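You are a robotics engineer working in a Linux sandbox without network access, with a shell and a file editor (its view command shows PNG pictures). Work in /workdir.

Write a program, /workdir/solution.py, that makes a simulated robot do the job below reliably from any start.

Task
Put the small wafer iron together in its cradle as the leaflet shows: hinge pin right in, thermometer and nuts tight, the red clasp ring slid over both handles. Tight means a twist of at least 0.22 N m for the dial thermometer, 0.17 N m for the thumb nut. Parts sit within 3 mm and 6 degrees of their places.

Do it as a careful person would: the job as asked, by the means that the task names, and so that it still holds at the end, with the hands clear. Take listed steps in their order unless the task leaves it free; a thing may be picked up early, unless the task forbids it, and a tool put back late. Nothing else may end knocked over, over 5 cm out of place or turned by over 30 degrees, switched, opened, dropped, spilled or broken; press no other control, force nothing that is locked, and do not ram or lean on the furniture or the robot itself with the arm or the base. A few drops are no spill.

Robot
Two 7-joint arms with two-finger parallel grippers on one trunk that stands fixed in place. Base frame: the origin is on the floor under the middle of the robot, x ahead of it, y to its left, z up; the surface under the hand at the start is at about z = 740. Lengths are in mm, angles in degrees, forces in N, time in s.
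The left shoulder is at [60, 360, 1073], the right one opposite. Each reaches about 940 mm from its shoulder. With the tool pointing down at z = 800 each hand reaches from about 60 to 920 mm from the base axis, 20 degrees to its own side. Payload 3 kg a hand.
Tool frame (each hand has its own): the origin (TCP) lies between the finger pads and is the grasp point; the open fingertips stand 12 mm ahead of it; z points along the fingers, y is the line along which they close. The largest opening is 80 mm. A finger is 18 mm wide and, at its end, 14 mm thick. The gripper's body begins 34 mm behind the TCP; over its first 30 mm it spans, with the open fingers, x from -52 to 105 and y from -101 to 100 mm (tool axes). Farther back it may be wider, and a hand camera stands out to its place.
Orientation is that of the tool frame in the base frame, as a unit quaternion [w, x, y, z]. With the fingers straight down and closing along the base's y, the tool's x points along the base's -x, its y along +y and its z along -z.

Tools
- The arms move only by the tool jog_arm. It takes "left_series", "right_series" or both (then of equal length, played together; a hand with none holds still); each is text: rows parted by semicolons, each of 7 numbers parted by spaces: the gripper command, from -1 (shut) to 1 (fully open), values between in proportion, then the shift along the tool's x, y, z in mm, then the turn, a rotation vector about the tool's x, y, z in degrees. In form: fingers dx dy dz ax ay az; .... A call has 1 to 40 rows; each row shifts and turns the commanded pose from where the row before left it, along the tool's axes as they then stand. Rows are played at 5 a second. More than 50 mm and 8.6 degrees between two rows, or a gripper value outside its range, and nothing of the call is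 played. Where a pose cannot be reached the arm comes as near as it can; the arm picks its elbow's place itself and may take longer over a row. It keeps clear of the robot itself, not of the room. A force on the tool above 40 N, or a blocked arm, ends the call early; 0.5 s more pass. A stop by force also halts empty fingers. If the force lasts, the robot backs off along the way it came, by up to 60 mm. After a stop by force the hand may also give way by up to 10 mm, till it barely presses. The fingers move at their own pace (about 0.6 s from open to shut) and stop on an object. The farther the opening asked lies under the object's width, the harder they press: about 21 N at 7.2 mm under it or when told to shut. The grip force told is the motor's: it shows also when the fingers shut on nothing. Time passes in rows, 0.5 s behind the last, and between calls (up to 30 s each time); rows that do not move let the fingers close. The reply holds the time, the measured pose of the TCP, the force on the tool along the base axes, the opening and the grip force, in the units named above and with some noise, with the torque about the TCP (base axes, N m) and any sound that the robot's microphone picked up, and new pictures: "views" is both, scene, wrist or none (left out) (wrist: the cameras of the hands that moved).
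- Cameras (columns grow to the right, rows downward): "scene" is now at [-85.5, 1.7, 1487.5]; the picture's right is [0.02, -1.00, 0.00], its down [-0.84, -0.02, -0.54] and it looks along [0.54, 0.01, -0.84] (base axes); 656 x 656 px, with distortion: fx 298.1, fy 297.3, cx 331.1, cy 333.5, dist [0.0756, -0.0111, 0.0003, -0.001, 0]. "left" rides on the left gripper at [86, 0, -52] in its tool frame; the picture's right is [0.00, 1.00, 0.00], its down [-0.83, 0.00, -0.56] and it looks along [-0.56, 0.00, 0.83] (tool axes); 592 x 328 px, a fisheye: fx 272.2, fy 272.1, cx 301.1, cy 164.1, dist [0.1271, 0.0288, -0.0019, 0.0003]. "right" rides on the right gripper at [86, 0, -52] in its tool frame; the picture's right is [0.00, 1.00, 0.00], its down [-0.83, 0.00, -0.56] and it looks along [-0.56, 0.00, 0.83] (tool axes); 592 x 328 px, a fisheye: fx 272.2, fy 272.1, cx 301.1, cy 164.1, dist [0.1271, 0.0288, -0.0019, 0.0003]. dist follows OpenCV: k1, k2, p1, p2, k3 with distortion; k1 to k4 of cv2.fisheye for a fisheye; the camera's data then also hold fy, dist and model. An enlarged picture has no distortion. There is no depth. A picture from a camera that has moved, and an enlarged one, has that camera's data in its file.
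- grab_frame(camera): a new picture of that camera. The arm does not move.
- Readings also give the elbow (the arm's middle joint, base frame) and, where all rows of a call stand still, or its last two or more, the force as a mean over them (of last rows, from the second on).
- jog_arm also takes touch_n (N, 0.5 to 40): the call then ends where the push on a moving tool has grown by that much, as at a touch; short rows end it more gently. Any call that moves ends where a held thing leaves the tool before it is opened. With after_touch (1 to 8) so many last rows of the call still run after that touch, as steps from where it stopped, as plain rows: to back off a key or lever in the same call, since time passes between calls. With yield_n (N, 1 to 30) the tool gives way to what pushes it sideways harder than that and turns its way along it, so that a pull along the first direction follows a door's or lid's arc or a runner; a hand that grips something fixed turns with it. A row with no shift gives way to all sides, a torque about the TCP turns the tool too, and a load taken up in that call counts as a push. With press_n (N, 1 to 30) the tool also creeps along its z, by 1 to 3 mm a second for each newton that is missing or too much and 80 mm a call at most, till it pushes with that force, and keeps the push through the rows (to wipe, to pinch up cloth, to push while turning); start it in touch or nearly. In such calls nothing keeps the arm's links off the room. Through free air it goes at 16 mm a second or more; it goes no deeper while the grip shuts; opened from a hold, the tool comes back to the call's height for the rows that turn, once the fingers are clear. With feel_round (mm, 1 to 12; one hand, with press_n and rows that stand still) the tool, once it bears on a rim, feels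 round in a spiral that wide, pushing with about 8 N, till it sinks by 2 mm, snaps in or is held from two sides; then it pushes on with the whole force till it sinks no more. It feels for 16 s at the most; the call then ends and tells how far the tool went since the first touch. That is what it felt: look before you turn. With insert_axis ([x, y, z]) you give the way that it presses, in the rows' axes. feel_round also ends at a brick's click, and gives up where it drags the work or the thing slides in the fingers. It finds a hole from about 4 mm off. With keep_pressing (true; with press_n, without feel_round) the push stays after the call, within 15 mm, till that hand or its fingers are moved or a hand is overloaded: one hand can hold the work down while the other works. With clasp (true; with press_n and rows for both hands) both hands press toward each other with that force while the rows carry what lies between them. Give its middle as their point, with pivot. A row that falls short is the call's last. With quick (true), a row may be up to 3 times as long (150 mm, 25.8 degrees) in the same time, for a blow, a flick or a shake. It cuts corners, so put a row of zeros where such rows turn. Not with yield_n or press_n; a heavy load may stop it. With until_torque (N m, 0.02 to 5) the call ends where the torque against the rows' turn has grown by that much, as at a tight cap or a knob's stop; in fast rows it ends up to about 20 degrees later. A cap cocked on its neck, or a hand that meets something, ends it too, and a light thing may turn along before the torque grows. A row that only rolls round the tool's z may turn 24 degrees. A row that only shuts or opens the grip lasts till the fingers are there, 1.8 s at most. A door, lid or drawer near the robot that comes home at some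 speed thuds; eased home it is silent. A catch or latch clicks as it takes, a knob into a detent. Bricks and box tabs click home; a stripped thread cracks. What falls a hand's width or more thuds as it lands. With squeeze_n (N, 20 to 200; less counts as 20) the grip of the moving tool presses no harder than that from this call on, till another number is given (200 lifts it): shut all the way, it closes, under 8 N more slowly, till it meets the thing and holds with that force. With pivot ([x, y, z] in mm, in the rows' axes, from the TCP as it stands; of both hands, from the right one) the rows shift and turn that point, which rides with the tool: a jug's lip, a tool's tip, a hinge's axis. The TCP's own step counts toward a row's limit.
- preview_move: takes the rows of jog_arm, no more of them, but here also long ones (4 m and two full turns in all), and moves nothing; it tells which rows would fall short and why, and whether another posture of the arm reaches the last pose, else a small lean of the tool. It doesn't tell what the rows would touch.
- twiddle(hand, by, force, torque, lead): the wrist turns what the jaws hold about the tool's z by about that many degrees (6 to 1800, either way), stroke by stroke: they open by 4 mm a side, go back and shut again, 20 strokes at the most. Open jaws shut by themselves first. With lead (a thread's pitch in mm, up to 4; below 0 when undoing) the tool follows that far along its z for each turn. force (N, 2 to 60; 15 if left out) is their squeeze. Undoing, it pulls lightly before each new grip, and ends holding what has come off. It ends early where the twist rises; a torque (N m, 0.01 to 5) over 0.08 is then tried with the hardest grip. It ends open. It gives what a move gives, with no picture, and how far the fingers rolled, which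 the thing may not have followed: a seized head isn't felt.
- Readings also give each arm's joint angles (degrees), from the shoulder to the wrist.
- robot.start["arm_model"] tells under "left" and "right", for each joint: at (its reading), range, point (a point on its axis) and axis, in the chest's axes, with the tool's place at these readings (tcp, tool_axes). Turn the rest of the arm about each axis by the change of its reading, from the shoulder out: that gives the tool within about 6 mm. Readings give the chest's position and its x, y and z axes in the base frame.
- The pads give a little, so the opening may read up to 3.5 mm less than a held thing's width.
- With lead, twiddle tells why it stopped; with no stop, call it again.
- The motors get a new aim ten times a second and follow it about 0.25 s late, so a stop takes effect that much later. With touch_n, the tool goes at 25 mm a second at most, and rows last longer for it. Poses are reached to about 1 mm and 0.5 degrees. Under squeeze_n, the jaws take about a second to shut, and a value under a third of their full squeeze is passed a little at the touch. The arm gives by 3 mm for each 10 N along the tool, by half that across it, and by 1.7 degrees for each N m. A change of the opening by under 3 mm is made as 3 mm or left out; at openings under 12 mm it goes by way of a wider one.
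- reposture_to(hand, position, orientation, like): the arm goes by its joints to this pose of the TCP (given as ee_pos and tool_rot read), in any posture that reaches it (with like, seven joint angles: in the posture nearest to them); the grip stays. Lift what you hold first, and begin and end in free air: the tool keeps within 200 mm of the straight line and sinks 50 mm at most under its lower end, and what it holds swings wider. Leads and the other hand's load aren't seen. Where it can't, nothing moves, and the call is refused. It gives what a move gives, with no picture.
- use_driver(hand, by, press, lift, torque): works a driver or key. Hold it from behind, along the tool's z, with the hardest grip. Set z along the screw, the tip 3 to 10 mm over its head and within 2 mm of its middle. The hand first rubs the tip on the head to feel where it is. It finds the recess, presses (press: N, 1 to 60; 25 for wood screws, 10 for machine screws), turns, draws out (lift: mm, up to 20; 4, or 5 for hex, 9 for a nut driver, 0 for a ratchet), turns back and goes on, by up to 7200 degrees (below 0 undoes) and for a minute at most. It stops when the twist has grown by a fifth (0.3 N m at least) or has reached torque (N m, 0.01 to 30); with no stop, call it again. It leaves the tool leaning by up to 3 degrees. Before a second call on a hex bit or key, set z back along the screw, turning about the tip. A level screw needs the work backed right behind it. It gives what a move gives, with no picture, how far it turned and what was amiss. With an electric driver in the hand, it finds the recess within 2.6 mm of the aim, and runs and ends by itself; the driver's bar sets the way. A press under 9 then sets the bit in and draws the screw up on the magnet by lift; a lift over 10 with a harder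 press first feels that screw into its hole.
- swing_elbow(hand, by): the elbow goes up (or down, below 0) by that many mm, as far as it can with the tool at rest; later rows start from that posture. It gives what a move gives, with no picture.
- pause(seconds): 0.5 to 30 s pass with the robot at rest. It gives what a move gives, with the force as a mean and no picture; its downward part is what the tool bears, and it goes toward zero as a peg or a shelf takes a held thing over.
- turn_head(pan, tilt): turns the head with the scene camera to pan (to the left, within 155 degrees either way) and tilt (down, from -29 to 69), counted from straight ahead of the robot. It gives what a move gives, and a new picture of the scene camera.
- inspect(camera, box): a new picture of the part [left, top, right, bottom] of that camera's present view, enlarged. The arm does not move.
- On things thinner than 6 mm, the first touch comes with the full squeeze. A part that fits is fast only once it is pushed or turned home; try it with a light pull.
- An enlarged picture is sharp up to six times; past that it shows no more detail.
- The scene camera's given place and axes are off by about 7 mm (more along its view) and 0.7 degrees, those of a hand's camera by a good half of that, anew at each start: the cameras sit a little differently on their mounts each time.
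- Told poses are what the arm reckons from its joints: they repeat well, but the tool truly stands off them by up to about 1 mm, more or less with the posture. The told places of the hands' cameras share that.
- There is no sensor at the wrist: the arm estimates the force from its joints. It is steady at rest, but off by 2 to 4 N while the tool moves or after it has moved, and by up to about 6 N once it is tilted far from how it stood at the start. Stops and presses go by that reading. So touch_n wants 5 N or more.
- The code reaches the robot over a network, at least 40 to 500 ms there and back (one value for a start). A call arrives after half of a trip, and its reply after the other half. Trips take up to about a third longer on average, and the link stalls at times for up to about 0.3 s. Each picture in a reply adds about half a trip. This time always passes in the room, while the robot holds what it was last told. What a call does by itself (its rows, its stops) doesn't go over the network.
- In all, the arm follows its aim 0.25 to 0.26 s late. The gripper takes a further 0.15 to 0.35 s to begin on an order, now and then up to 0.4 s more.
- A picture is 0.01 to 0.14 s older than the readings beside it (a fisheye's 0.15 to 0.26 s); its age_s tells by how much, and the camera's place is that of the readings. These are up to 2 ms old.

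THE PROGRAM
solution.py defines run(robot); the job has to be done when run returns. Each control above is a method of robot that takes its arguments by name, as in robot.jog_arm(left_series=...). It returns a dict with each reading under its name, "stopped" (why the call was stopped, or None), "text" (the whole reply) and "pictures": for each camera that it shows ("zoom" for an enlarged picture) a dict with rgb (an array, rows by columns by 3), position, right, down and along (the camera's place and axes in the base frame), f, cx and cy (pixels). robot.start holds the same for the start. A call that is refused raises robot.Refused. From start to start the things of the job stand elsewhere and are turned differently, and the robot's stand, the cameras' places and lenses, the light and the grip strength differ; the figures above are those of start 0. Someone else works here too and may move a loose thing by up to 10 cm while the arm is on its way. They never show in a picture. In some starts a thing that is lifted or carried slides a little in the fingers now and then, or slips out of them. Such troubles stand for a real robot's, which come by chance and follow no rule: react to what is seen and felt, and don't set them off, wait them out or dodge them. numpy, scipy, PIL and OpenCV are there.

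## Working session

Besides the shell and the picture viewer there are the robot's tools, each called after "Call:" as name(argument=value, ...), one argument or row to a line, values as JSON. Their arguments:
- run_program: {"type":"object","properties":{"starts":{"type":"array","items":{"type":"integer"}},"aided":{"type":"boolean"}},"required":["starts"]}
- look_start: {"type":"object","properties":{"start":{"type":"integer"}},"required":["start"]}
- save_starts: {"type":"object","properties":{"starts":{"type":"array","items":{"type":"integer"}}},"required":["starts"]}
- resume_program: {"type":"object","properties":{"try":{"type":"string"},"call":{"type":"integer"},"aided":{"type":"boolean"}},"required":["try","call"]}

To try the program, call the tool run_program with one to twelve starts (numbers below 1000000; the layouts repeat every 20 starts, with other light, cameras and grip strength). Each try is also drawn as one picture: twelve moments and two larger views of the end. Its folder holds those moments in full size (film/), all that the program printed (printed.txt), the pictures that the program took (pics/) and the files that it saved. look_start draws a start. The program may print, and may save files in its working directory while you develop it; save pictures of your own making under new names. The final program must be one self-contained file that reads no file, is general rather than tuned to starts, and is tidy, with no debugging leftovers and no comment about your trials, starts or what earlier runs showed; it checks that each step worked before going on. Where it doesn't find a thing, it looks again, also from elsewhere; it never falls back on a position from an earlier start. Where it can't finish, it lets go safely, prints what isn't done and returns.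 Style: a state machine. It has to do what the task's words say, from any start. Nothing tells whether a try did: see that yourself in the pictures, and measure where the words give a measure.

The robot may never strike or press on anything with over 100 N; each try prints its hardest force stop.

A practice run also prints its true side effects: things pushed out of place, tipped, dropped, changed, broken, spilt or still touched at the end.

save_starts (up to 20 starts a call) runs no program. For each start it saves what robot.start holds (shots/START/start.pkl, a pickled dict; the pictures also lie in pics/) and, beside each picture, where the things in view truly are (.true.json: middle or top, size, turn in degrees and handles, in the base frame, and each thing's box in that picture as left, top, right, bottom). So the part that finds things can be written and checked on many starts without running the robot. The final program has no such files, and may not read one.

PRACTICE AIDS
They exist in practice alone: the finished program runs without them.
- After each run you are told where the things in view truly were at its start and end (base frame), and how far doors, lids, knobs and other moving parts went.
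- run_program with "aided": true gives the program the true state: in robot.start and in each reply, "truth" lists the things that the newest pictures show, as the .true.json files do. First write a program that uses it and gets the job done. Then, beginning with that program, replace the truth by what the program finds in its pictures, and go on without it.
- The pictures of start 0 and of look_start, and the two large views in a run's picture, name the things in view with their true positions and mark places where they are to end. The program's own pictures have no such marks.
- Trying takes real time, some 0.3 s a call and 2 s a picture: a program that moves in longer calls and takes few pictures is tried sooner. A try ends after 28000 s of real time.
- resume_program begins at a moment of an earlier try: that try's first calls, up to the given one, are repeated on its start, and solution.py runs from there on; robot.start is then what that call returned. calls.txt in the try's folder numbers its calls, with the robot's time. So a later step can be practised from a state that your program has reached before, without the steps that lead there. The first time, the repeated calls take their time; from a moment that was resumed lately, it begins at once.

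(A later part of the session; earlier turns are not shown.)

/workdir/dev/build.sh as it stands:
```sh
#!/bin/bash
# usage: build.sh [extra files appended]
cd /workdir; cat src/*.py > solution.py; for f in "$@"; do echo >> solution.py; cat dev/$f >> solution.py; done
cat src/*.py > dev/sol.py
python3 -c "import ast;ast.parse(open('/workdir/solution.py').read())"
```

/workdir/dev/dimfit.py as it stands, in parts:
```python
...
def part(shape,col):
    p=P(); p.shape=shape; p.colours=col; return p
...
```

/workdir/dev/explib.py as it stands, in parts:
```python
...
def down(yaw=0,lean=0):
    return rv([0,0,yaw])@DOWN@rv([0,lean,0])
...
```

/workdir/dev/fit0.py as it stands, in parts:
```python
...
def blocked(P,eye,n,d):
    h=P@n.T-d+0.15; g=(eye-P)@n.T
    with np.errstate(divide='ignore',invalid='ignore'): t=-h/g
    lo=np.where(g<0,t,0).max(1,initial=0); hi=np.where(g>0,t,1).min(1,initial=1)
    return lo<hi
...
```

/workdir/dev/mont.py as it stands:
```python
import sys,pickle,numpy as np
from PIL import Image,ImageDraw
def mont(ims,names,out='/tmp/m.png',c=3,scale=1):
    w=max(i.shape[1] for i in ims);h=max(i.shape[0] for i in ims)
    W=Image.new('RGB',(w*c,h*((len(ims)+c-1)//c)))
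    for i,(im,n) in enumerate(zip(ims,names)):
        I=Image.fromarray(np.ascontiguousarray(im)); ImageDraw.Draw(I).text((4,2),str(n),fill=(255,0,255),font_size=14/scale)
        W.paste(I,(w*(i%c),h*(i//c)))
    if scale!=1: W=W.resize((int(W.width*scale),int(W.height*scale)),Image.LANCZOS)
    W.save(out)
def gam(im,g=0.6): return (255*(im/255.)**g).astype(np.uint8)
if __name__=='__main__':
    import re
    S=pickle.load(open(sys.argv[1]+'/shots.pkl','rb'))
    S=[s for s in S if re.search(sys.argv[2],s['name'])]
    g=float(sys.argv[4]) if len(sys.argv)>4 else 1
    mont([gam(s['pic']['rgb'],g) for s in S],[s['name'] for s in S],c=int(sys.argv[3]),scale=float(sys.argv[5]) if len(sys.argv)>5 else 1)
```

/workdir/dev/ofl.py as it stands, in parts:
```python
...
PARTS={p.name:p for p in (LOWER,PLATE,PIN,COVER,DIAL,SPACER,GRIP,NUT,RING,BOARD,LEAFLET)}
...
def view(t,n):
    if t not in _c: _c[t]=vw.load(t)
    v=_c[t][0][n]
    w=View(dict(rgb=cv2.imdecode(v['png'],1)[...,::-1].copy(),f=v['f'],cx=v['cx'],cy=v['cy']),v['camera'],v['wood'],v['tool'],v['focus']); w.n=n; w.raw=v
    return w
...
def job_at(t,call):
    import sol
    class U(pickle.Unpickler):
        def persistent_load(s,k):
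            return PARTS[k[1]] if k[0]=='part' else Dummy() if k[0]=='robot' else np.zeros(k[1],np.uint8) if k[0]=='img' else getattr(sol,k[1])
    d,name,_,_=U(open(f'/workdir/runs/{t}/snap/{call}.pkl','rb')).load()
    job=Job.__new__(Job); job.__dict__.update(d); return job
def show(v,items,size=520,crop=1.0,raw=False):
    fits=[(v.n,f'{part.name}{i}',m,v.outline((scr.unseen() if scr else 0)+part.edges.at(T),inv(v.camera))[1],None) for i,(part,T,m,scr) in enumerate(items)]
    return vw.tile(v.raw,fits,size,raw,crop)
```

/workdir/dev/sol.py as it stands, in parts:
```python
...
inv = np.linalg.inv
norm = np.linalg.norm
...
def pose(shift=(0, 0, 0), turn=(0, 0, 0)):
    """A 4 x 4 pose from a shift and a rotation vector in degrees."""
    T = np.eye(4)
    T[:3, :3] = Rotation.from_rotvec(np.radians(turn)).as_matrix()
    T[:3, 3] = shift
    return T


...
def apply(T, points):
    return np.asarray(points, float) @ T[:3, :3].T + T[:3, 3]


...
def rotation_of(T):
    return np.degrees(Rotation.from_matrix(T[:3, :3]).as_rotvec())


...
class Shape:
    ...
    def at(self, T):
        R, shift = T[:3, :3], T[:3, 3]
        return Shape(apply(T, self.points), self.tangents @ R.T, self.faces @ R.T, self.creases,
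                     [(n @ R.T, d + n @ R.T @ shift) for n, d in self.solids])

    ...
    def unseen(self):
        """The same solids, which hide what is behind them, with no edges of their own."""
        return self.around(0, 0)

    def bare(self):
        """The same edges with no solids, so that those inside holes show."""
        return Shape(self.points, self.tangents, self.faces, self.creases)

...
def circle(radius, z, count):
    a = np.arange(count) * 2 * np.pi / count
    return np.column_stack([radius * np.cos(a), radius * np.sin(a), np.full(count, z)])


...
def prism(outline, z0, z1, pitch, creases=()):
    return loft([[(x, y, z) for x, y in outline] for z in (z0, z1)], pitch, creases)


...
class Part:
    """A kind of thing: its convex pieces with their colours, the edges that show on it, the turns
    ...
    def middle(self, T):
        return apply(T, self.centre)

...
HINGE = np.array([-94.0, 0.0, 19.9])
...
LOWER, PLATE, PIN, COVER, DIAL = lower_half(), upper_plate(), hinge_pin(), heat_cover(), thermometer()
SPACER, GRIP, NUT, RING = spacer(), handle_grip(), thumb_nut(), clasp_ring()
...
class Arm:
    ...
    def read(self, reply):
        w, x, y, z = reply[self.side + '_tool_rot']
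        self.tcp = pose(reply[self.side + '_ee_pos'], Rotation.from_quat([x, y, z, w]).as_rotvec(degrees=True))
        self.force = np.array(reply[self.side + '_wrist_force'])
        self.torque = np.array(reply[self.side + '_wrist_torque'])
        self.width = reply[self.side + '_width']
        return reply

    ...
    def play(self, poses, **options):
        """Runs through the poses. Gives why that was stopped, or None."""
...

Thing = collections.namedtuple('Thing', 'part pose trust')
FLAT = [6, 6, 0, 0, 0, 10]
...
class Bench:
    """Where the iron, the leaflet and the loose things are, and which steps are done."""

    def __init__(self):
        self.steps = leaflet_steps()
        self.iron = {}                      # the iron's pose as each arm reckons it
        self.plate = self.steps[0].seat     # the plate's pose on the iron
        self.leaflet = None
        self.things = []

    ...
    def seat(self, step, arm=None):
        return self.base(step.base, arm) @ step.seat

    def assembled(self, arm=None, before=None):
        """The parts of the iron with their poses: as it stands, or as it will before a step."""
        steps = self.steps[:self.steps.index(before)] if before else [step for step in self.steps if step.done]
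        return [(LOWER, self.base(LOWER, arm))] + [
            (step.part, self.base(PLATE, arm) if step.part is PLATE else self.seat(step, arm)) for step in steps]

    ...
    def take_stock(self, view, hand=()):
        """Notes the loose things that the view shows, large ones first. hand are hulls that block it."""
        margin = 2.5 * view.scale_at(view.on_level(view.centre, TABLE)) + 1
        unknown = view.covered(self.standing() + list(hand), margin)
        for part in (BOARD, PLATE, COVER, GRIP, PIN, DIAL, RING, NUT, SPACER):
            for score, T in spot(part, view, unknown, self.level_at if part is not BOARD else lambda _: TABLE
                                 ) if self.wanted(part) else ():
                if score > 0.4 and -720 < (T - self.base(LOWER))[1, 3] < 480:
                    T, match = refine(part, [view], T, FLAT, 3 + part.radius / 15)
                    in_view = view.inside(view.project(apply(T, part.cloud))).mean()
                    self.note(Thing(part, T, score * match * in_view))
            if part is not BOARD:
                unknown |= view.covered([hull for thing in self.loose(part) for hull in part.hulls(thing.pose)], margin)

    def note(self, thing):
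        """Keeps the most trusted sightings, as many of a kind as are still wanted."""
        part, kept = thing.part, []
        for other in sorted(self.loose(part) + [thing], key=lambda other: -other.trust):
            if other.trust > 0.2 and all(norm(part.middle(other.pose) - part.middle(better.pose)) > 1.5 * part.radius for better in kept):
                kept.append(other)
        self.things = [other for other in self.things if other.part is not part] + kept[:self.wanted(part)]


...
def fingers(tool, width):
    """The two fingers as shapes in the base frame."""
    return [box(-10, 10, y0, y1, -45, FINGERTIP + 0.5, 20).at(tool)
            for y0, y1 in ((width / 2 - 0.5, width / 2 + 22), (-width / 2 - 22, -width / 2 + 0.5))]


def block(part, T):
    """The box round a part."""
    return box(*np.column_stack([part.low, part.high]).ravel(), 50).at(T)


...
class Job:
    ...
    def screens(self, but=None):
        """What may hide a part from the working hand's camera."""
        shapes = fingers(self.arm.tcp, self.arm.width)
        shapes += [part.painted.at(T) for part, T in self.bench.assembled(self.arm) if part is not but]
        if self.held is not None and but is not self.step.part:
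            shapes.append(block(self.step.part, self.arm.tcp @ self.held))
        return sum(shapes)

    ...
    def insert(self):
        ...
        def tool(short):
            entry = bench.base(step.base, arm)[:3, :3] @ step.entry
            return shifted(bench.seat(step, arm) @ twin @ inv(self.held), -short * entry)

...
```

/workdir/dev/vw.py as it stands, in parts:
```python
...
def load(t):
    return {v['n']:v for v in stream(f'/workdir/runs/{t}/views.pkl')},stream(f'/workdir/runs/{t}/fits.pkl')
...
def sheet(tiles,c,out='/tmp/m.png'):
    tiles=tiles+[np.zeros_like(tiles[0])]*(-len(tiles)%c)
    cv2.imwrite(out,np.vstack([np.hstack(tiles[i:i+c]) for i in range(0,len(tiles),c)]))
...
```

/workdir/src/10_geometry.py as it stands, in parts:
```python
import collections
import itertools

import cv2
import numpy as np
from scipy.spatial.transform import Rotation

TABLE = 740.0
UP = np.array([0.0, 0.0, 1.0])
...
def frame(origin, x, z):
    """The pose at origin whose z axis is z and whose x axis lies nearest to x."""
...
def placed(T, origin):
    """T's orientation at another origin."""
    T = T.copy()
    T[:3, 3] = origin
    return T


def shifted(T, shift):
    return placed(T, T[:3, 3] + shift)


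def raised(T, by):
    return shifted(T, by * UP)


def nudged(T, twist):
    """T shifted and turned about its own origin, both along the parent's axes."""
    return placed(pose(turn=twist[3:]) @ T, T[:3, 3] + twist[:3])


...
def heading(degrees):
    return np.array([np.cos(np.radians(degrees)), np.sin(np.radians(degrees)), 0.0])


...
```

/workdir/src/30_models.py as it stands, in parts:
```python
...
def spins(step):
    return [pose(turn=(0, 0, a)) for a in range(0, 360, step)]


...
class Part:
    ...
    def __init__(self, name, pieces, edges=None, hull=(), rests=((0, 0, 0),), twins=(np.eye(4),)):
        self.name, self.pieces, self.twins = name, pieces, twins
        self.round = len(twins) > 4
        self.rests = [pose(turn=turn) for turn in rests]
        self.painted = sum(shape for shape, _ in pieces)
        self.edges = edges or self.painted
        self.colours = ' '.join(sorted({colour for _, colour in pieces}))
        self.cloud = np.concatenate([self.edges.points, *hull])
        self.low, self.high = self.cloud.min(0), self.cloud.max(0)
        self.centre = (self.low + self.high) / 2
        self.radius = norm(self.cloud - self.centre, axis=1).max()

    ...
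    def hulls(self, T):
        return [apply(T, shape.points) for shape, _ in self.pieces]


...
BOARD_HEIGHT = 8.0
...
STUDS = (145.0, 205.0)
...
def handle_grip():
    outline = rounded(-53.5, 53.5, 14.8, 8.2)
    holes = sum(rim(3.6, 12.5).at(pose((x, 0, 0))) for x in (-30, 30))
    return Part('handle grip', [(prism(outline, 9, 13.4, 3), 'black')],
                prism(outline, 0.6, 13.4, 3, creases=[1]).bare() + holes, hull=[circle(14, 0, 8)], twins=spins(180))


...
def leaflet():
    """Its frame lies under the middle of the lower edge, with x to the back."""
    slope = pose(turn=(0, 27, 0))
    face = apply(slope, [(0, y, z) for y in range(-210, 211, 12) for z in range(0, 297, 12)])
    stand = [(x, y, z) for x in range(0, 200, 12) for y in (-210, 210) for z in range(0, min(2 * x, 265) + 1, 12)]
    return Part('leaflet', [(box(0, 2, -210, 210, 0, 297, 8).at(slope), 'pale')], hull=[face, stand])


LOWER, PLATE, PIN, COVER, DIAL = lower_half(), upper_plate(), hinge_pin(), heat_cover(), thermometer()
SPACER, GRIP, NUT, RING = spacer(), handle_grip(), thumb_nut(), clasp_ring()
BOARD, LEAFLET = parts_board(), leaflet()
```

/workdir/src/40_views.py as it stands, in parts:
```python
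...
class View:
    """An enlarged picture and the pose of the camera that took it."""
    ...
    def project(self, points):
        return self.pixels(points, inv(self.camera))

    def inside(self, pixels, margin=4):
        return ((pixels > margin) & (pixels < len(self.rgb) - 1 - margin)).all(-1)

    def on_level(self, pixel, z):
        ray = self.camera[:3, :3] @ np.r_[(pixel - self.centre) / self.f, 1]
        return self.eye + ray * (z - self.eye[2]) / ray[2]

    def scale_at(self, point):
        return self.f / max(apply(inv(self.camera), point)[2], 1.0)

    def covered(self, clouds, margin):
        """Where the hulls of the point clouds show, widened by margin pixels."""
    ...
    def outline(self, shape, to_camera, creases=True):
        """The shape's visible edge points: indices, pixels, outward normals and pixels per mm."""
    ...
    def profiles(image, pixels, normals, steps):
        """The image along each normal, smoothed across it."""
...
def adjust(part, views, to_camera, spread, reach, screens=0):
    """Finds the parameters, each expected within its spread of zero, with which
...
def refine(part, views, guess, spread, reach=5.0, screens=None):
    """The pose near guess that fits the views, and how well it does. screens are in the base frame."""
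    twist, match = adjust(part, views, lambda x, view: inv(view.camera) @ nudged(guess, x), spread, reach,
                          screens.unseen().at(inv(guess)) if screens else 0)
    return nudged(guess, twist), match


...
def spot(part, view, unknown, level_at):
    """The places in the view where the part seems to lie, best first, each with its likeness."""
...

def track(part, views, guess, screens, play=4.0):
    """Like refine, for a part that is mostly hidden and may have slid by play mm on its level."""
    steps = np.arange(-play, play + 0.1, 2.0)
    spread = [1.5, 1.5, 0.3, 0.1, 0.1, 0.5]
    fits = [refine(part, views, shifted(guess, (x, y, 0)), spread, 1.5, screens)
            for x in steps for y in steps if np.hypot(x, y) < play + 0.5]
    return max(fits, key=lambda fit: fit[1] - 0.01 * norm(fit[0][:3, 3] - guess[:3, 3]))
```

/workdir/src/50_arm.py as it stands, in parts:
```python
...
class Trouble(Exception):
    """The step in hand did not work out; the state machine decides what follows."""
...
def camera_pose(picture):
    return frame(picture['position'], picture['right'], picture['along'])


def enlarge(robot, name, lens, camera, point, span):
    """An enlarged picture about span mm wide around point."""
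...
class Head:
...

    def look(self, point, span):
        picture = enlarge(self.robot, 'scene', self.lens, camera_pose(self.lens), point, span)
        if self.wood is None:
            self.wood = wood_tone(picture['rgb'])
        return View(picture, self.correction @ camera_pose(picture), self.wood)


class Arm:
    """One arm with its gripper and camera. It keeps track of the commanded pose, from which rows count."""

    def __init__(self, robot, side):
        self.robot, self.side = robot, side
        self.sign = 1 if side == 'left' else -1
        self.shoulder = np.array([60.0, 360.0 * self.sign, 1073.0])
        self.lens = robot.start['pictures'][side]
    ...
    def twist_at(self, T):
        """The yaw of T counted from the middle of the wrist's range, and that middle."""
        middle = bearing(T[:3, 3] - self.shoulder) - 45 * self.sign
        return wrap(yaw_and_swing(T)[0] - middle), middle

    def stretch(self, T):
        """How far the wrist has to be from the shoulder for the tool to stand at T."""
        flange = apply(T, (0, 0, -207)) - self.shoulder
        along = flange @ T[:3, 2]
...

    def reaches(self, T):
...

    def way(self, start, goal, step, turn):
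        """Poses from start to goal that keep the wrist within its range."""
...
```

View /tmp/m.png

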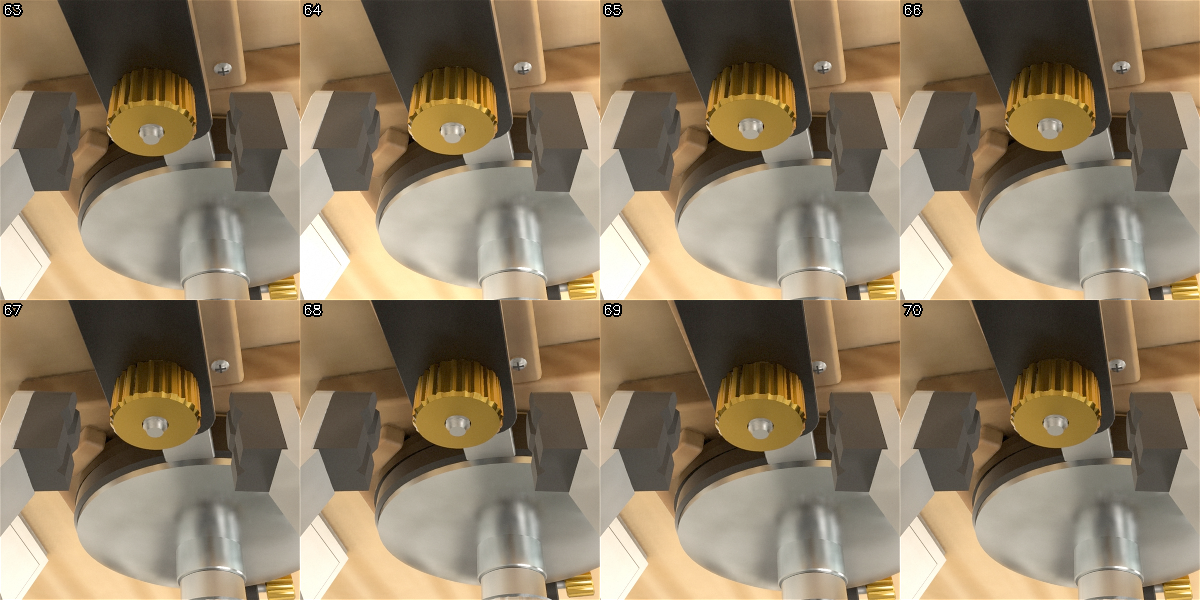

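```bash
cd /workdir; cat dev/g3.py dev/off.py; python3 - <<'E'
import sys; sys.path.insert(0,'dev')
from ofl import *
v=view('020_start20',62); print(v.rgb.shape, v.f)
for p in PARTS.values(): print(p.name, round(p.radius,1), len(p.cloud), len(p.edges.points), len(p.edges.solids))
E
cat shots/5/pics/000_scene.true.json | head -c 900
```

```text
from fit0 import *
from mont import mont
import sys,functools
V=load('003_start0','004_start0')
C=pickle.load(open('lower.pkl','rb'))
def tongue(a,b,c,w,w2): return [(a,-w),(b,-w),(c,-w2),(c,w2),(b,w),(a,w)]
def D(d): return type('D',(),dict(d))
@functools.lru_cache(4)
def plate(d):
    d=D(d)
    s=lathe([(d.R,d.H0),(d.R,d.H)],96)
    s+=prism(rect(-d.hx,-66,-d.kw,d.kw),d.tz0,d.tz1,along=[10,1,10,1])
    s+=(lathe([(d.kr-1,-d.kw),(d.kr,1-d.kw),(d.kr,d.kw-1),(d.kr-1,d.kw)],32,up=[0,8,0])+mark(d.hr,d.kw)+mark(d.hr,-d.kw,sign=-1)).at([-d.hx,0,d.hz],turn([90,0,0]))
    s+=prism(rect(69,d.b1,-d.bw,d.bw),d.bz0,d.bz1,along=[40,4,40,1])
    s+=prism(tongue(230,d.e0,d.e1,d.ew,d.ew2),d.ez0,d.bz1,along=[12,4,6,4,12,1])
    s+=lathe([(d.pr,d.H),(d.pr,d.pz-d.pc),(d.pr-d.pc,d.pz)],creases=(0,1))
    s+=lathe([(3,d.pz),(3,d.sz-1.5),(1.8,d.sz)],24)
    for x in(d.s0,d.s1): s+=lathe([(d.sr,d.bz1),(d.sr,d.uz-1.5),(1.8,d.uz)],24,up=[12,1]).at([x,0,0])
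    return s
@functools.lru_cache(4)
def cover(d):
    d=D(d); return lathe([(d.R,0),(d.R,d.H)],96)+lathe([(d.hr,d.H),(d.hr,d.hz)],creases=(1,))+mark(d.ir,d.hz)
@functools.lru_cache(4)
def nut(d):
    d=D(d); return lathe([(d.R,0),(d.R,d.H-1),(d.R2,d.H)],creases=(2,))+mark(d.ir,d.H)
@functools.lru_cache(4)
def spacer(d):
    d=D(d); return lathe([(d.R,0),(d.R,d.H)],creases=(1,))+mark(d.ir,d.H)+mark(d.jr,d.H-d.ic)
@functools.lru_cache(4)
def therm(d):
    d=D(d); return lathe([(d.nr,0),(d.nr,d.z0)])+lathe([(d.R,d.z0),(d.R,d.H-1),(d.R2,d.H)])+mark(d.ir,d.H,48)
@functools.lru_cache(4)
def grip(d):
    d=D(d); return prism(rrect(-d.L,d.L,-d.W,d.W,d.r),0,d.H,along=[1,1,1,1,6,1,1,1,1,30]*2)+mark(d.ir,d.H).at([d.s,0,0])+mark(d.ir,d.H).at([-d.s,0,0])
@functools.lru_cache(4)
def pin(d):
    d=D(d); return (lathe([(d.R-1,0),(d.R,1),(d.R,d.H-1),(d.R-1,d.H)],up=[1,10,1])+lathe([(d.r,d.H),(d.r,d.t),(d.r2,d.L)],24,up=[20,4])).at([-35,0,7.5],turn([0,90,0]))
@functools.lru_cache(4)
def ring(d):
    d=D(d); s=None
    for y0,y1,z0,z1 in[(-d.W,-d.w,0,d.H),(d.w,d.W,0,d.H),(-d.w,d.w,0,d.z0),(-d.w,d.w,d.z1,d.H)]:
        p=prism(rect(-d.L,d.L,y0,y1),z0,z1,up=8); s=p if s is None else s+p
    return s
P=dict(
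 plate=(plate,dict(R=71.5,H0=3,H=13,hx=94,kw=13,tz0=4,tz1=12,kr=8,hr=3.3,hz=8,b1=235,bw=11,bz0=7,bz1=12,e0=259,e1=266,ew=7.2,ew2=5.2,ez0=7,pr=11,pz=39,pc=2,sz=51,s0=143,s1=203,sr=3,uz=48),(396,182,740,85.8),['pl0','post0','post1','kn0','kn1','st0','st1']),
 cover=(cover,dict(R=67.5,H=3,hr=16,hz=22,ir=11.5),(663,318,740,0),['cov0','cov1']),
 nut=(nut,dict(R=11,H=12,R2=9.8,ir=3),(457,-250,748,0),['nut0','nut1']),
 spacer=(spacer,dict(R=8,H=10,ir=4.7,jr=3.4,ic=1.3),(477,-66,740,0),['sp0','sp1']),
 therm=(therm,dict(nr=14,z0=10,R=21,H=24,R2=20,ir=18),(643,-254,740,0),['th0','th1']),
 grip=(grip,dict(L=54,W=15,r=8,H=14,ir=3.5,s=30),(588,-388,740,124),['gr0','gr1']),
 pin=(pin,dict(R=7.3,H=19,r=2.5,t=64,r2=1,L=70),(424,-180,748,0),['pin0','pin1']),
 ring=(ring,dict(W=12,w=9,H=27,z0=3,z1=24,L=7),(447,-456,740,148),['ring0','ring1']))
def cam(v,x):
    h=v.hand[0]; f=1+x[h+'f']/100
    return v.tool@pose([x.get(v.name+k,0) for k in'xyz'])@MOUNT@pose([x[h+k] for k in'xyz'],turn([x[h+k] for k in'abc']))@np.diag([f,f,1,1])
for group in (['plate','cover'],['nut','spacer','therm','grip','pin','ring']):
    x={h+k:C[h+k] for h in'lr' for k in'xyzabcf'}; sig={}
    if 'nut' in group: sig.update(rx=2,ry=2,rz=2,ra=.2,rb=.2,rc=.2,rf=.5)
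    for g in group:
        fn,d,p,ns=P[g]
        for k,v in d.items(): x[g+'.'+k]=v; sig[g+'.'+k]=1.5 if g in('plate','cover') else .7
        for k,v,s in zip('XYZW',p,(1,1,.01,1)): x[g+'.'+k+'_']=v; sig[g+'.'+k+'_']=s
        for n in ns:
            for k in'xyz': x[n+'z'+k]=0; sig[n+'z'+k]=.25
    def build(x):
        o=[]
        for g in group:
            fn,d,p,ns=P[g]; s=fn(tuple((k,x[g+'.'+k]) for k in d)).at([x[g+'.'+k+'_'] for k in'XYZ'],turn([0,0,x[g+'.W_']]))
            o+=[(V[n+'z'],cam(V[n+'z'],x),s) for n in ns]
        return o
    x=fit(x,sig,build,reaches=(3,3,2,2,1.2,.8,.6),verbose=False)
    x=fit(x,sig,build,reaches=(2,1,.6,.5),verbose=False)
    for g in group: print(g,' '.join('%s=%.1f'%(k.split('.')[1],v) for k,v in x.items() if k.startswith(g+'.')))
    print({k:round(float(x['r'+k]),2) for k in'xyzabcf'})
    mont([overlay(*b) for b in build(x)],['']*20,c=4 if 'nut' in group else 3,scale=.66,out=f'/tmp/m_{group[0]}.png')
import sys,pickle,time
sys.path.insert(0,'/workdir/dev')
from sol import *
from mont import *
np.set_printoptions(precision=2,suppress=True,linewidth=160)
def dataset(s):
    D=pickle.load(open(f'/workdir/runs/008_start{s}/data.pkl','rb'))
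    W={'s':wood_tone(D['sr']['rgb'])}
    for h in 'lr': W[h]=wood_tone(D[sorted(k for k in D if k[:2]=='c'+h and len(k)==3)[0]]['rgb'])
    for k in D:
        if k!='truth':
            h='s' if k in('wide','sr','sl') else 'l' if (k[:2]=='cl' and len(k)==3) or 'plate' in k or 'cover' in k else 'r'
            D[k]['wood']=W[h]; D[k]['hand']=h
    return D
def truths(D,n): return [t for (m,c),t in D['truth'].items() if m==n]
def mkview(d,mount=None,focus=1.0):
    return View(d,d['camera'] if mount is None else d['tool']@mount,d['wood'],d['tool'],focus)
def overlay(view,shape,T,im=None,col=(0,255,0),g=0.7,up=1):
    im=gam(view.rgb,g).copy() if im is None else im
    if up!=1 and im.shape[0]==view.rgb.shape[0]: im=cv2.resize(im,None,fx=up,fy=up,interpolation=cv2.INTER_CUBIC)
    shape=getattr(shape,'shape',shape)
    i,px,n,sc=view.outline(shape,inv(view.camera)@T)
    for p in px:
        p=(p+.5)*up-.5
        cv2.circle(im,(int(p[0]*16),int(p[1]*16)),16,col,-1,cv2.LINE_AA,4)
    return im
(592, 592, 3) 612.9221259913484
lower half 186.3 2952 1804 15
upper plate 185.0 2844 2796 9
hinge pin 35.6 944 944 2
heat cover 68.4 631 607 2
thermometer 23.6 276 196 1
spacer 9.5 468 468 0
handle grip 54.1 280 272 0
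thumb nut 12.2 477 477 1
clasp ring 18.7 276 276 0
parts board 129.1 1243 368 1
leaflet 266.0 1778 360 1
{"time_s": 0.0, "things": [{"name": "upper baking plate", "centre": [485.0, 297.0, 766.0], "size": [368.0, 143.0, 51.0], "yaw": 101.0, "tilt": 0, "foot_top_z": [740.0, 791.0], "box": [186, 282, 313, 321]}, {"name": "hinge pin", "centre": [503.0, -160.0, 756.0], "size": [15.0, 15.0, 70.0], "yaw": -90.0, "tilt": 90, "foot_top_z": [748.0, 763.0], "box": [403, 299, 408, 319]}, {"name": "heat cover", "centre": [715.0, 232.0, 751.0], "size": [135.0, 135.0, 22.0], "yaw": 63.0, "tilt": 0, "foot_top_z": [740.0, 762.0], "box": [265, 239, 304, 268]}, {"name": "handle grip", "centre": [534.0, 15.0, 747.0], "size": [108.0, 30.0, 14.0], "yaw": -76.0, "tilt": 0, "foot_top_z": [740.0, 754.0], "box": [329, 291, 364, 305]}, {"name": "clasp ring", "centre": [609.0, -412.0, 754.0], "size": [14.0, 24.0, 27.0], "yaw": 130.0, "tilt": 0, "foot_top_z": [740.0, 767.0], "box": [481, 281, 494, 294]}, {"name": "heat
```

```bash
cd /workdir; cp -r src dev/src_v1; python3 - <<'E'
s=open('src/40_views.py').read()
i=s.index('def track(')
s=s[:i]+'''def track(part, view, guess, screens):
    """Like refine, for a half of the iron, which is mostly hidden and has slid and swung within its play."""
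    shape = screens.unseen() + part.edges.at(guess)
    index, _, normals, scale = view.outline(shape, inv(view.camera))
    if len(index) < 20:
        return guess, 0.0
    points, across = apply(inv(guess), shape.points[index]), np.array([-0.6, 0.6]) * np.median(scale)

    def contrast(shift):
        x, y, swing = shift
        T = guess @ pose(HINGE + (x, y, 0), (0, 0, np.degrees(swing / 300))) @ pose(-HINGE)
        sides = view.profiles(view.tones, view.project(apply(T, points)), normals, across)
        return np.minimum(norm(sides[:, 0] - sides[:, 1], axis=1), 0.25).mean() * (1 - norm(shift) / 150), T

    shifts = itertools.product(range(-3, 4), range(-3, 4), range(-10, 11))
    best = max(map(contrast, shifts), key=lambda entry: entry[0])[1]
    return refine(part, [view], best, [1, 1, 0.3, 0.1, 0.1, 0.3], 1.5, screens)
'''
open('src/40_views.py','w').write(s)
E
dev/build.sh; cat > /tmp/t.py <<'E'
import sys; sys.path.insert(0,'/workdir/dev')
from ofl import *
tiles=[]
for t,n,call,held in [('020_start20',62,186,1),('020_start20',64,198,0),('020_start20',69,210,1),('020_start20',71,220,0),('020_start20',76,232,1),('020_start20',77,242,0),('016_start20',32,85,1),('016_start20',38,105,1)]:
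    job=job_at(t,call); v=view(t,n); b=job.bench; arm=job.arm
    hand=sum(fingers(v.tool,arm.width))
    if held: hand=hand+block(job.step.part,v.tool@job.held)
    items=[]
    for base in (PLATE,LOWER):
        B=b.base(base,arm)
        asm=b.assembled(arm)
        own=[(p,T) for p,T in asm if (p is LOWER)==(base is LOWER) and p not in(PIN,RING)]
        g=Part('g',[(sum(p.edges.at(inv(B)@T) for p,T in own),'black')])
        scr=hand+sum(p.painted.at(T) for p,T in asm if p is not base and p is not COVER)
        t0=time.time(); T,m=track(g,v,B,scr)
        pt=job.step.part.middle(b.seat(job.step,arm))
        print(t,n,base.name,round(m,2),apply(T@inv(B),pt)-pt,rotation_of(T@inv(B)),round(time.time()-t0,1))
        items.append((g,T,m,scr))
    tiles.append(show(v,items,400))
vw.sheet(tiles,4)
E
python3 /tmp/t.py
```

```text
020_start20 62 upper plate 0.68 [-0.24 -0.4   0.03] [-0.  -0.   0.1] 0.3
020_start20 62 lower half 0.76 [-2.27 -0.17 -0.04] [ 0.   -0.   -0.66] 0.2
020_start20 64 upper plate 0.48 [-3.89 -0.62  0.02] [ 0.   -0.01 -0.52] 0.3
020_start20 64 lower half 0.55 [-2.61 -1.71  0.05] [-0.    0.   -0.69] 0.2
020_start20 69 upper plate 0.8 [-4.2  -1.12 -0.07] [ 0.02 -0.   -0.22] 0.3
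020_start20 69 lower half 0.0 [-0.  0. -0.] [-0. -0.  0.] 0.0
020_start20 71 upper plate 0.74 [-2.51 -0.4   0.03] [ 0.    0.01 -0.09] 0.3
020_start20 71 lower half 0.6 [-1.67 -0.17  0.04] [-0.01  0.   -0.1 ] 0.2
020_start20 76 upper plate 0.37 [-3.83 -3.57  0.25] [-0.02 -0.   -0.19] 0.4
020_start20 76 lower half 0.62 [-5.49 -0.03  0.06] [-0.    0.   -0.38] 0.2
020_start20 77 upper plate 0.58 [-1.88  0.97  0.01] [-0.    0.   -0.44] 0.3
020_start20 77 lower half 0.56 [-0.9   1.44  0.19] [-0.03 -0.   -0.32] 0.2
016_start20 32 upper plate 0.76 [ 2.02 -1.07 -0.02] [ 0.    0.01 -0.45] 0.2
016_start20 32 lower half 0.0 [0. 0. 0.] [-0.  0.  0.] 0.0
016_start20 38 upper plate 0.7 [ 0.95 -1.2   0.28] [ 0. -0. -0.] 0.3
016_start20 38 lower half 0.0 [0. 0. 0.] [-0.  0. -0.] 0.0
```

View /tmp/m.png

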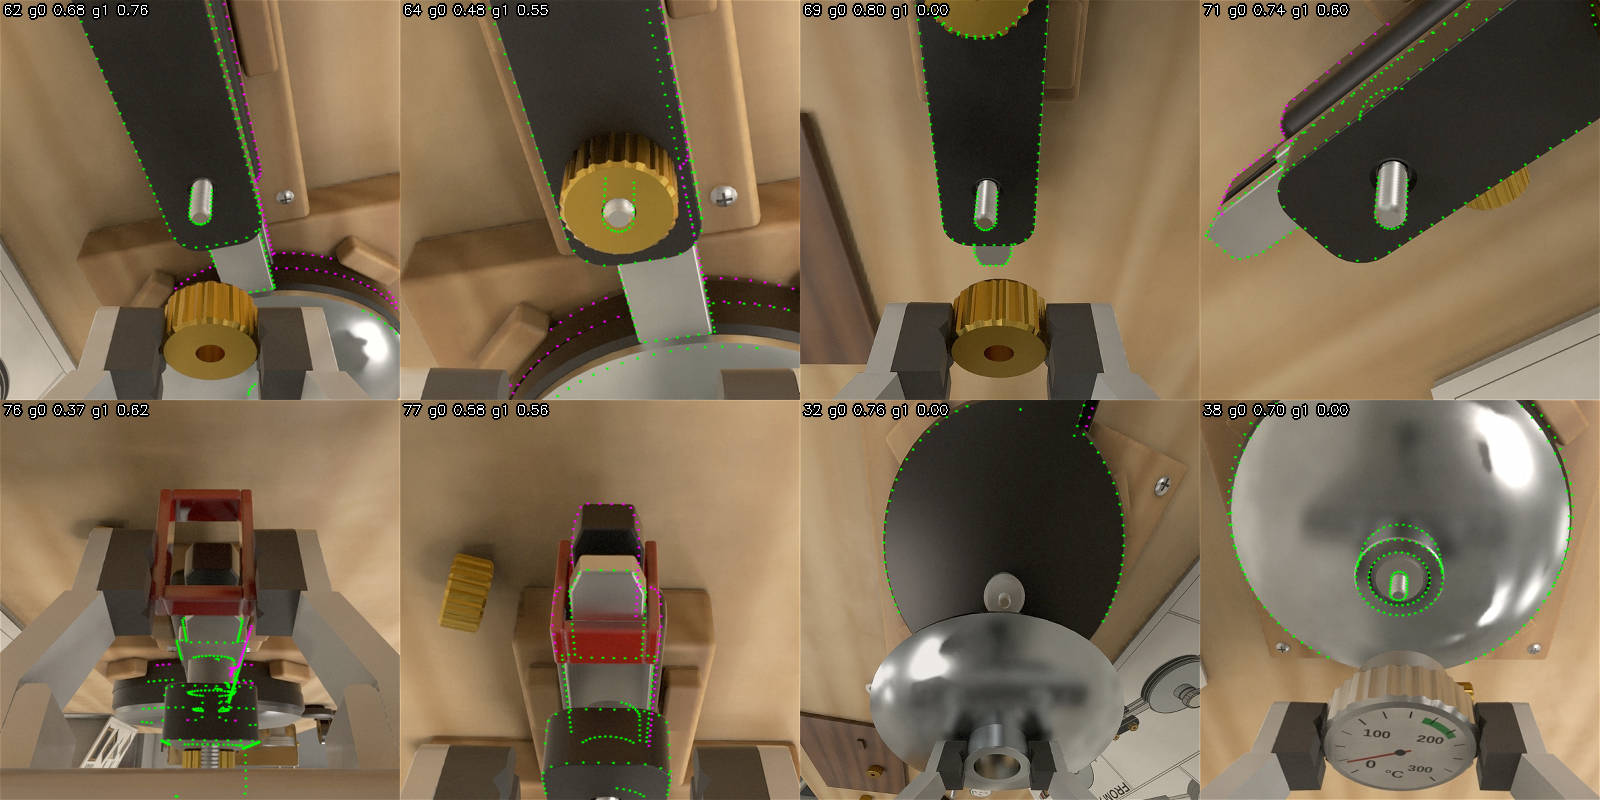

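```bash
cd /workdir; python3 - <<'E'
s=open('src/30_models.py').read()
s=s.replace('''        self.edges = edges or self.painted
''','''        self.edges = edges or self.painted
        self.solid = (self.painted + edges if edges else self.painted).unseen()
''')
s=s.replace('''    return Part('handle grip', [(prism(outline, 9, 13.4, 3), 'black')],
                prism(outline, 0.6, 13.4, 3, creases=[1]).bare() + holes, hull=[circle(14, 0, 8)], twins=spins(180))''',
'''    edges = prism(outline, 0.6, 13.4, 3, creases=[1]).bare() + holes + prism(outline, 0.6, 9, 50).unseen()
    return Part('handle grip', [(prism(outline, 9, 13.4, 3), 'black')], edges, hull=[circle(14, 0, 8)],
                twins=spins(180))''')
open('src/30_models.py','w').write(s)
s=open('src/10_geometry.py').read()
s=s.replace('''import collections
import itertools
''','''"""Puts the small wafer iron together in its cradle, in the order of its leaflet.

Every part has a model of its edges and colours. The head camera finds the parts roughly and the hand cameras
measure them, on the table, in the fingers and on the iron. A state machine (class Job) fetches one part after
the other, feels it home, screws it tight where the leaflet asks for that, and looks whether it sits right.
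Lengths are in mm and angles in degrees; poses are 4 x 4 matrices, in the base frame unless said otherwise.
"""
import collections
import contextlib
import itertools
''').replace('''from scipy.spatial.transform''','''from scipy.spatial import KDTree
from scipy.spatial.transform''')
open('src/10_geometry.py','w').write(s)
s=open('src/50_arm.py').read()
s=s.replace('''        return View(picture, self.correction @ camera_pose(picture), self.wood)
''','''        return View(picture, self.correction @ camera_pose(picture), self.wood)

    def align(self, seen, iron):
        """Learns how the camera sits from the lower half, which seemed to be at seen and is at iron."""
        self.wood = None
        view = self.look(apply(seen, (80, 0, 0)), 560)
        guess = shifted(view.camera, (iron - seen)[:3, 3])
        twist, _ = adjust(LOWER, [view], lambda x, _: inv(nudged(guess, x)) @ iron, [9, 9, 9, 0.7, 0.7, 0.7], 14)
        self.correction = nudged(guess, twist) @ inv(view.camera)
''')
s=s.replace('''    def look(self, point, span):
        picture = enlarge(self.robot, self.side''','''    def screw(self, turns, torque):
        """Screws down what is between the fingers. Gives the turns rolled and why that ended early, or None."""
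        reply = self.read(self.robot.twiddle(hand=self.side, by=min(360 * turns, 1800), lead=1.0, torque=torque))
        self.aim, self.opening = self.tcp, self.width
        return abs(reply['fingers rolled']) / 360, reply['stopped']

    def look(self, point, span):
        picture = enlarge(self.robot, self.side''')
open('src/50_arm.py','w').write(s)
E
cat > src/60_plans.py <<'E'


# ---------------------------------------------------------------- holds, steps and room for the hand

FINGERTIP = 12.6
APPROACH = pose((0, 0, -45))
Hold = collections.namedtuple('Hold', 'price width tool')
Plan = collections.namedtuple('Plan', 'price arm hold take opening put')


def hand_boxes(width, opening):
    """Boxes (lowest and highest corner) that the gripper fills while it closes from opening to width."""
    half = [((-9.5, width / 2, -8), (9.5, opening / 2 + 14.5, FINGERTIP - 1)),
            ((-11, width / 2, -40), (11, opening / 2 + 24, -8))]
    mirrored = [((x0, -y1, z0), (x1, -y0, z1)) for (x0, y0, z0), (x1, y1, z1) in half]
    return np.array(half + mirrored + [((-35, -104, -110), (35, 104, -32)), ((-55, -60, -110), (108, 60, -42)),
                                       ((-65, -65, -300), (65, 65, -100))], float)


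def near(cloud, point, distance):
    return cloud[norm(cloud - point, axis=1) < distance]


def clearance(tool, boxes, cloud):
    """How far the boxes, riding on the tool, are from the table top and the points of the cloud."""
    gap = tool[2, 3] + (boxes * tool[2, :3]).min(1).sum(1).min() - TABLE
    points = apply(inv(tool), cloud)
    for low, high in boxes:
        close = points[((points > low - gap) & (points < high + gap)).all(1)]
        gap = min(gap, norm(close - np.clip(close, low, high), axis=1).min(initial=np.inf))
    return gap


def holds(width, pad, depths, leans=(0, -15, 15, -30, 30, 45), turns=((0, 180, 0),), shifts=((0, 0, 0),)):
    """The ways to take a part by two sides that lie width apart, with the tool's pose in the part's frame.
    The pads meet the part at pad, and the fingertips go on past it by a depth."""
    return [Hold(abs(lean) / 15 + (depths[0] - depth) / 1.5 + norm(shift) / 10, width,
                 pose(np.add(pad, shift), turn) @ pose(turn=(0, lean, 0)) @ pose((0, 0, depth - FINGERTIP)))
            for depth, lean, turn, shift in itertools.product(depths, leans, turns, shifts)]


SLANT = 180 / np.sqrt(2)
WIDE_LEANS = (0, -15, 15, -30, 30, -45, 45, 60)
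HOLDS = {
    LOWER: holds(16, (252, 0, 7), [3], (0, -15, -30, -45)) + holds(16, (252, 0, 7), [3], (30, 45), [(180, 0, 0)]),
    PLATE: holds(22, (0, 0, 23), [9], [0], [(SLANT, SLANT, 0), (-SLANT, SLANT, 0)]),
    PIN: holds(15.5, (0, 0, 5.5), [5.5, 3.5, 1.5], turns=[(SLANT, 0, -SLANT)]),
    COVER: holds(32, (0, 0, 15.5), [5.5, 3]),
    DIAL: holds(43, (0, 0, 18), [7, 4]),
    SPACER: holds(16.8, (0, 0, 5), [3.3, 1.5, 0, -1.5, -3], WIDE_LEANS),
    GRIP: holds(30, (0, 0, 7), [5, 3, 1], shifts=[(x, 0, 0) for x in (0, -18, 18, -36, 36)]),
    NUT: holds(22.5, (0, 0, 6), [3.5, 1.5, 0, -1.5], WIDE_LEANS),
    RING: holds(23.6, (0, 0, 0), [5, 2.5, 0.5], WIDE_LEANS, [(0, -90, 0)],
                [(x, 0, z) for x in (0, 4) for z in (0, -4, 4)])
    + holds(26.6, (0, 0, 0), [2.5], (-45, 45), [(SLANT, SLANT, 0)]),
}


class Step:
    """One step of the leaflet. The part comes along entry, from run_up mm away, to its seat, which is given in
    the frame of its base. With a torque it is screwed on over the last mm, the thread, of 1 mm pitch."""

    def __init__(self, part, base, seat, run_up, entry=(0, 0, -1), push=7.0, thread=0.0, torque=None):
        self.part, self.base, self.seat = part, base, seat
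        self.run_up, self.entry, self.push = run_up, np.array(entry, float), push
        self.thread, self.torque = thread, torque
        self.slides = entry[2] == 0     # nothing but friction keeps it in its seat
        self.tight = not torque
        self.done = False
        self.shaken = False             # it is done, but may have slid since


def leaflet_steps():
    return [Step(PLATE, LOWER, pose((0, 0, 10.7)), 28, push=10),
            Step(PIN, LOWER, frame(HINGE - (0, 39.7, 0), UP, (0, 1, 0)), 60, entry=(0, 1, 0), push=18),
            Step(COVER, PLATE, pose((0, 0, 12.5)), 42),
            Step(DIAL, PLATE, pose((0, 0, 34.9)), 20, thread=4.0, torque=0.22),
            *[Step(SPACER, PLATE, pose((x, 0, 12.3)), 47) for x in STUDS],
            Step(GRIP, PLATE, pose((np.mean(STUDS), 0, 22.3)), 37),
            *[Step(NUT, PLATE, pose((x, 0, 36.3)), 23, thread=6.6, torque=0.17) for x in STUDS],
            Step(RING, LOWER, frame((241.4, 0, 12.9), UP, (1, 0, 0)), 40, entry=(-1, 0, 0), push=15)]


def stance(arm, part, T, hold, opening, cloud, come_from=(0, 0, 0)):
    """The price and tool pose of the best way to have that hold on the part at T, or None. The hand comes and
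    goes along its own axis, and with the part also from the shift come_from."""
    boxes = hand_boxes(hold.width, opening)
    tools = [T @ twin @ hold.tool for twin in part.twins]
    options = [(abs(arm.twist_at(tool)[0]) / 100 + max(0, arm.stretch(tool) - 660) / 20, tool) for tool in tools
               if tool[2, 2] < -0.45 and arm.reaches(tool) and arm.reaches(raised(tool, 50))]
    best = None
    for price, tool in sorted(options, key=lambda option: option[0]):
        if best and best[0] <= price:
            break
        gap = clearance(tool, boxes, cloud)
        if gap > 1.8:
            price += max(0, 2.8 - gap) * 2 + max(0, 8 - clearance(raised(tool, 5), boxes, cloud)) / 2
            ways = [tool @ APPROACH, tool @ pose(APPROACH[:3, 3] / 2), shifted(tool, come_from)]
            if (best is None or price < best[0]) and all(clearance(way, boxes, cloud) > 1.8 for way in ways):
                best = price, tool
    return best


def plan_move(arms, part, start, goal, cloud, come_from=(0, 0, 0)):
    """The best plan to take the part at start and let go of it at goal; None if there is none."""
    best = None
    here, there = (near(cloud, part.middle(T), 260) for T in (start, goal))
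    for hold, arm in itertools.product(sorted(HOLDS[part], key=lambda hold: hold.price), arms):
        if best and best.price <= hold.price:
            break
        put = stance(arm, part, goal, hold, hold.width + 6, there, come_from)
        for opening, extra in ((hold.width + 14, 0), (hold.width + 7, 1.5)) if put else ():
            take = stance(arm, part, start, hold, opening, here)
            if take and (best is None or hold.price + extra + take[0] + put[0] < best.price):
                best = Plan(hold.price + extra + take[0] + put[0], arm, hold, take[1], opening, put[1])
    return best


def way_out(load, cloud):
    """The level shift that brings the points of a load out from under whatever overhangs them."""
    tree = KDTree(cloud[cloud[:, 2] > load[:, 2].min() + 2])

    def gap(start, end):
        return min(tree.query(load + shift, distance_upper_bound=9)[0].min() for shift in np.linspace(start, end, 25))

    least = min(5, gap(0 * UP, 0 * UP) - 0.7)
    shifts = [distance * heading(a) for distance in (10, 20, 35, 50, 75) for a in range(0, 360, 30)]
    return next((shift for shift in [0 * UP] + shifts
                 if gap(shift, shift + 75 * UP) > least and gap(0 * UP, shift) > least), 0 * UP)


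def find_route(arm, goal, boxes, cloud):
    """Corners of a way to goal: up, across with room to spare, and down."""
    levels = (0, 785, 800, 830, 860, 890, 930, 1000, 1060)
    for pull, level, turn_early in itertools.product((0, 70, 140), levels, (False, True)):
        first, last = (raised(T, max(0, level - T[2, 3])) for T in (arm.aim, goal))
        corners = [first]
        if pull:
            corners.append(shifted(first, (-pull, 0, 0)))
        if turn_early:
            corners.append(placed(last, corners[-1][:3, 3]))
        if pull:
            corners.append(shifted(last, (-pull, 0, 0)))
        corners.append(last)
        poses = [T for a, b in zip(corners, corners[1:]) for T in arm.way(a, b, 20, 5)]
        if all(arm.stretch(T) < 705 and clearance(T, boxes, cloud) > 12 for T in [first] + poses):
            return corners + [goal]
    raise Trouble(f'the {arm.side} arm has no free way')
E
cat > src/70_bench.py <<'E'


# ---------------------------------------------------------------- what is known of the table

Thing = collections.namedtuple('Thing', 'part pose trust')
FLAT = [6, 6, 0, 0, 0, 10]
COLUMNS = np.concatenate([circle(105, z, 40) + (60, y, 0) for y in (-360, 360) for z in range(740, 1100, 15)])


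class Bench:
    """Where the iron, the leaflet and the loose things are, and which steps are done."""

    def __init__(self, iron, leaflet):
        self.steps = leaflet_steps()
        self.bases = {LOWER: iron, PLATE: iron @ self.steps[0].seat}
        self.leaflet = leaflet
        self.things = []

    def seat(self, step):
        return self.bases[step.base] @ step.seat

    def entry(self, step):
        return self.bases[step.base][:3, :3] @ step.entry

    def assembled(self, before=None):
        """The parts of the iron with their poses: as it stands, or as it will before a step."""
        steps = self.steps[:self.steps.index(before)] if before else [step for step in self.steps if step.done]
        return [(LOWER, self.bases[LOWER])] + [(step.part, self.bases.get(step.part, self.seat(step)))
                                               for step in steps]

    def group(self, base):
        """The edges of a half of the iron and of what is fixed on it, in that half's frame."""
        return base.edges + sum((step.part.edges.at(step.seat) for step in self.steps
                                 if step.done and step.base is base is PLATE), base.solid)

    def solids(self, but=None):
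        return sum(part.solid.at(T) for part, T in self.assembled() + [(LEAFLET, self.leaflet)] if part is not but)

    def wanted(self, part):
        return 1 if part is BOARD else sum(step.part is part and not step.done for step in self.steps)

    def loose(self, part):
        return [thing for thing in self.things if thing.part is part]

    def missing(self):
        return [step.part for step in self.steps if len(self.loose(step.part)) < self.wanted(step.part)]

    def forget(self, thing):
        self.things = [other for other in self.things if other is not thing]

    def cloud(self, without=None, before=None):
        """Points on all that a hand has to keep clear of: now, or before a step."""
        gone = [step.part for step in self.steps[:self.steps.index(before)] if not before.part is step.part
                ] if before else []
        others = [thing[:2] for thing in self.things if thing is not without and thing.part not in gone]
        return np.concatenate([COLUMNS] + [apply(T, part.cloud) for part, T in
                                           self.assembled(before) + [(LEAFLET, self.leaflet)] + others])

    def level_at(self, point):
        on_board = any((abs(apply(inv(board.pose), point)[:2]) < BOARD.high[:2]).all() for board in self.loose(BOARD))
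        return TABLE + BOARD_HEIGHT * on_board

    def free_spots(self, thing):
        """Places on the table in front of the iron with room for the thing, the nearest to it first."""
        tree = KDTree(self.cloud(without=thing)[:, :2])
        spots = [np.r_[self.bases[LOWER][:2, 3] + shift, TABLE]
                 for shift in itertools.product((-150, -190), range(-420, 200, 40))]
        return sorted((spot for spot in spots if tree.query(spot[:2])[0] > thing.part.radius + 40),
                      key=lambda spot: abs(spot[1]) + norm(spot - thing.pose[:3, 3]) / 2)

    def take_stock(self, view, hand=()):
        """Notes the loose things that the view shows, large ones first. hand are hulls that block it."""
        margin = 2.5 * view.scale_at(view.on_level(view.centre, TABLE)) + 1
        standing = [hull for part, T in self.assembled() + [(LEAFLET, self.leaflet)] for hull in part.hulls(T)]
        unknown = view.covered(standing + list(hand), margin)
        if hand:
            self.things = [thing._replace(trust=max(0.21, thing.trust * (1 - 0.7 * view.shows(*thing[:2], unknown))))
                           for thing in self.things]
        for part in (BOARD, PLATE, COVER, GRIP, PIN, DIAL, RING, NUT, SPACER):
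            level_at = self.level_at if part is not BOARD else lambda _: TABLE
            for score, T in spot(part, view, unknown, level_at) if self.wanted(part) else ():
                if score > 0.4 and -720 < (T - self.bases[LOWER])[1, 3] < 480:
                    T, match = refine(part, [view], T, FLAT, 3 + part.radius / 15)
                    self.note(Thing(part, T, score * match * view.shows(part, T)))
            if part is not BOARD:
                unknown |= view.covered([hull for thing in self.loose(part) if thing.trust > 0.25
                                         for hull in part.hulls(thing.pose)], margin)

    def note(self, thing):
        """Keeps the most trusted sightings, as many of a kind as are still wanted."""
        part, kept = thing.part, []
        for other in sorted(self.loose(part) + [thing], key=lambda other: -other.trust):
            if other.trust > 0.2 and all(norm(part.middle(other.pose) - part.middle(better.pose)) > 1.5 * part.radius
                                         for better in kept):
                kept.append(other)
        self.things = [other for other in self.things if other.part is not part] + kept[:self.wanted(part)]
E
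python3 - <<'E'
s=open('/workdir/src/40_views.py').read()
s=s.replace('''    def on_level(self, pixel, z):''','''    def shows(self, part, T, blocked=None):
        """The share of the part that lies within the picture and not where it is blocked."""
        pixels = self.project(apply(T, part.cloud))
        columns, rows = np.int32(pixels[self.inside(pixels)]).T
        return (len(rows) - (0 if blocked is None else blocked[rows, columns].sum())) / len(pixels)

    def on_level(self, pixel, z):''')
open('/workdir/src/40_views.py','w').write(s)
E
grep -n "rolled" runs/023_start20/calls.txt | head -3; python3 - <<'E'
import pickle
d=pickle.load(open('/workdir/shots/0/start.pkl','rb')); print([k for k in d])
E
```

```text
['stopped', 'text', 'clock', 'left_ee_pos', 'left_tool_rot', 'left_wrist_force', 'left_wrist_torque', 'left_width', 'left_finger_force', 'left_joint angles', 'left_elbow', 'right_ee_pos', 'right_tool_rot', 'right_wrist_force', 'right_wrist_torque', 'right_width', 'right_finger_force', 'right_joint angles', 'right_elbow', 'chest position', 'chest axes', 'head pan, tilt', 'pictures', 'arm_model']
```

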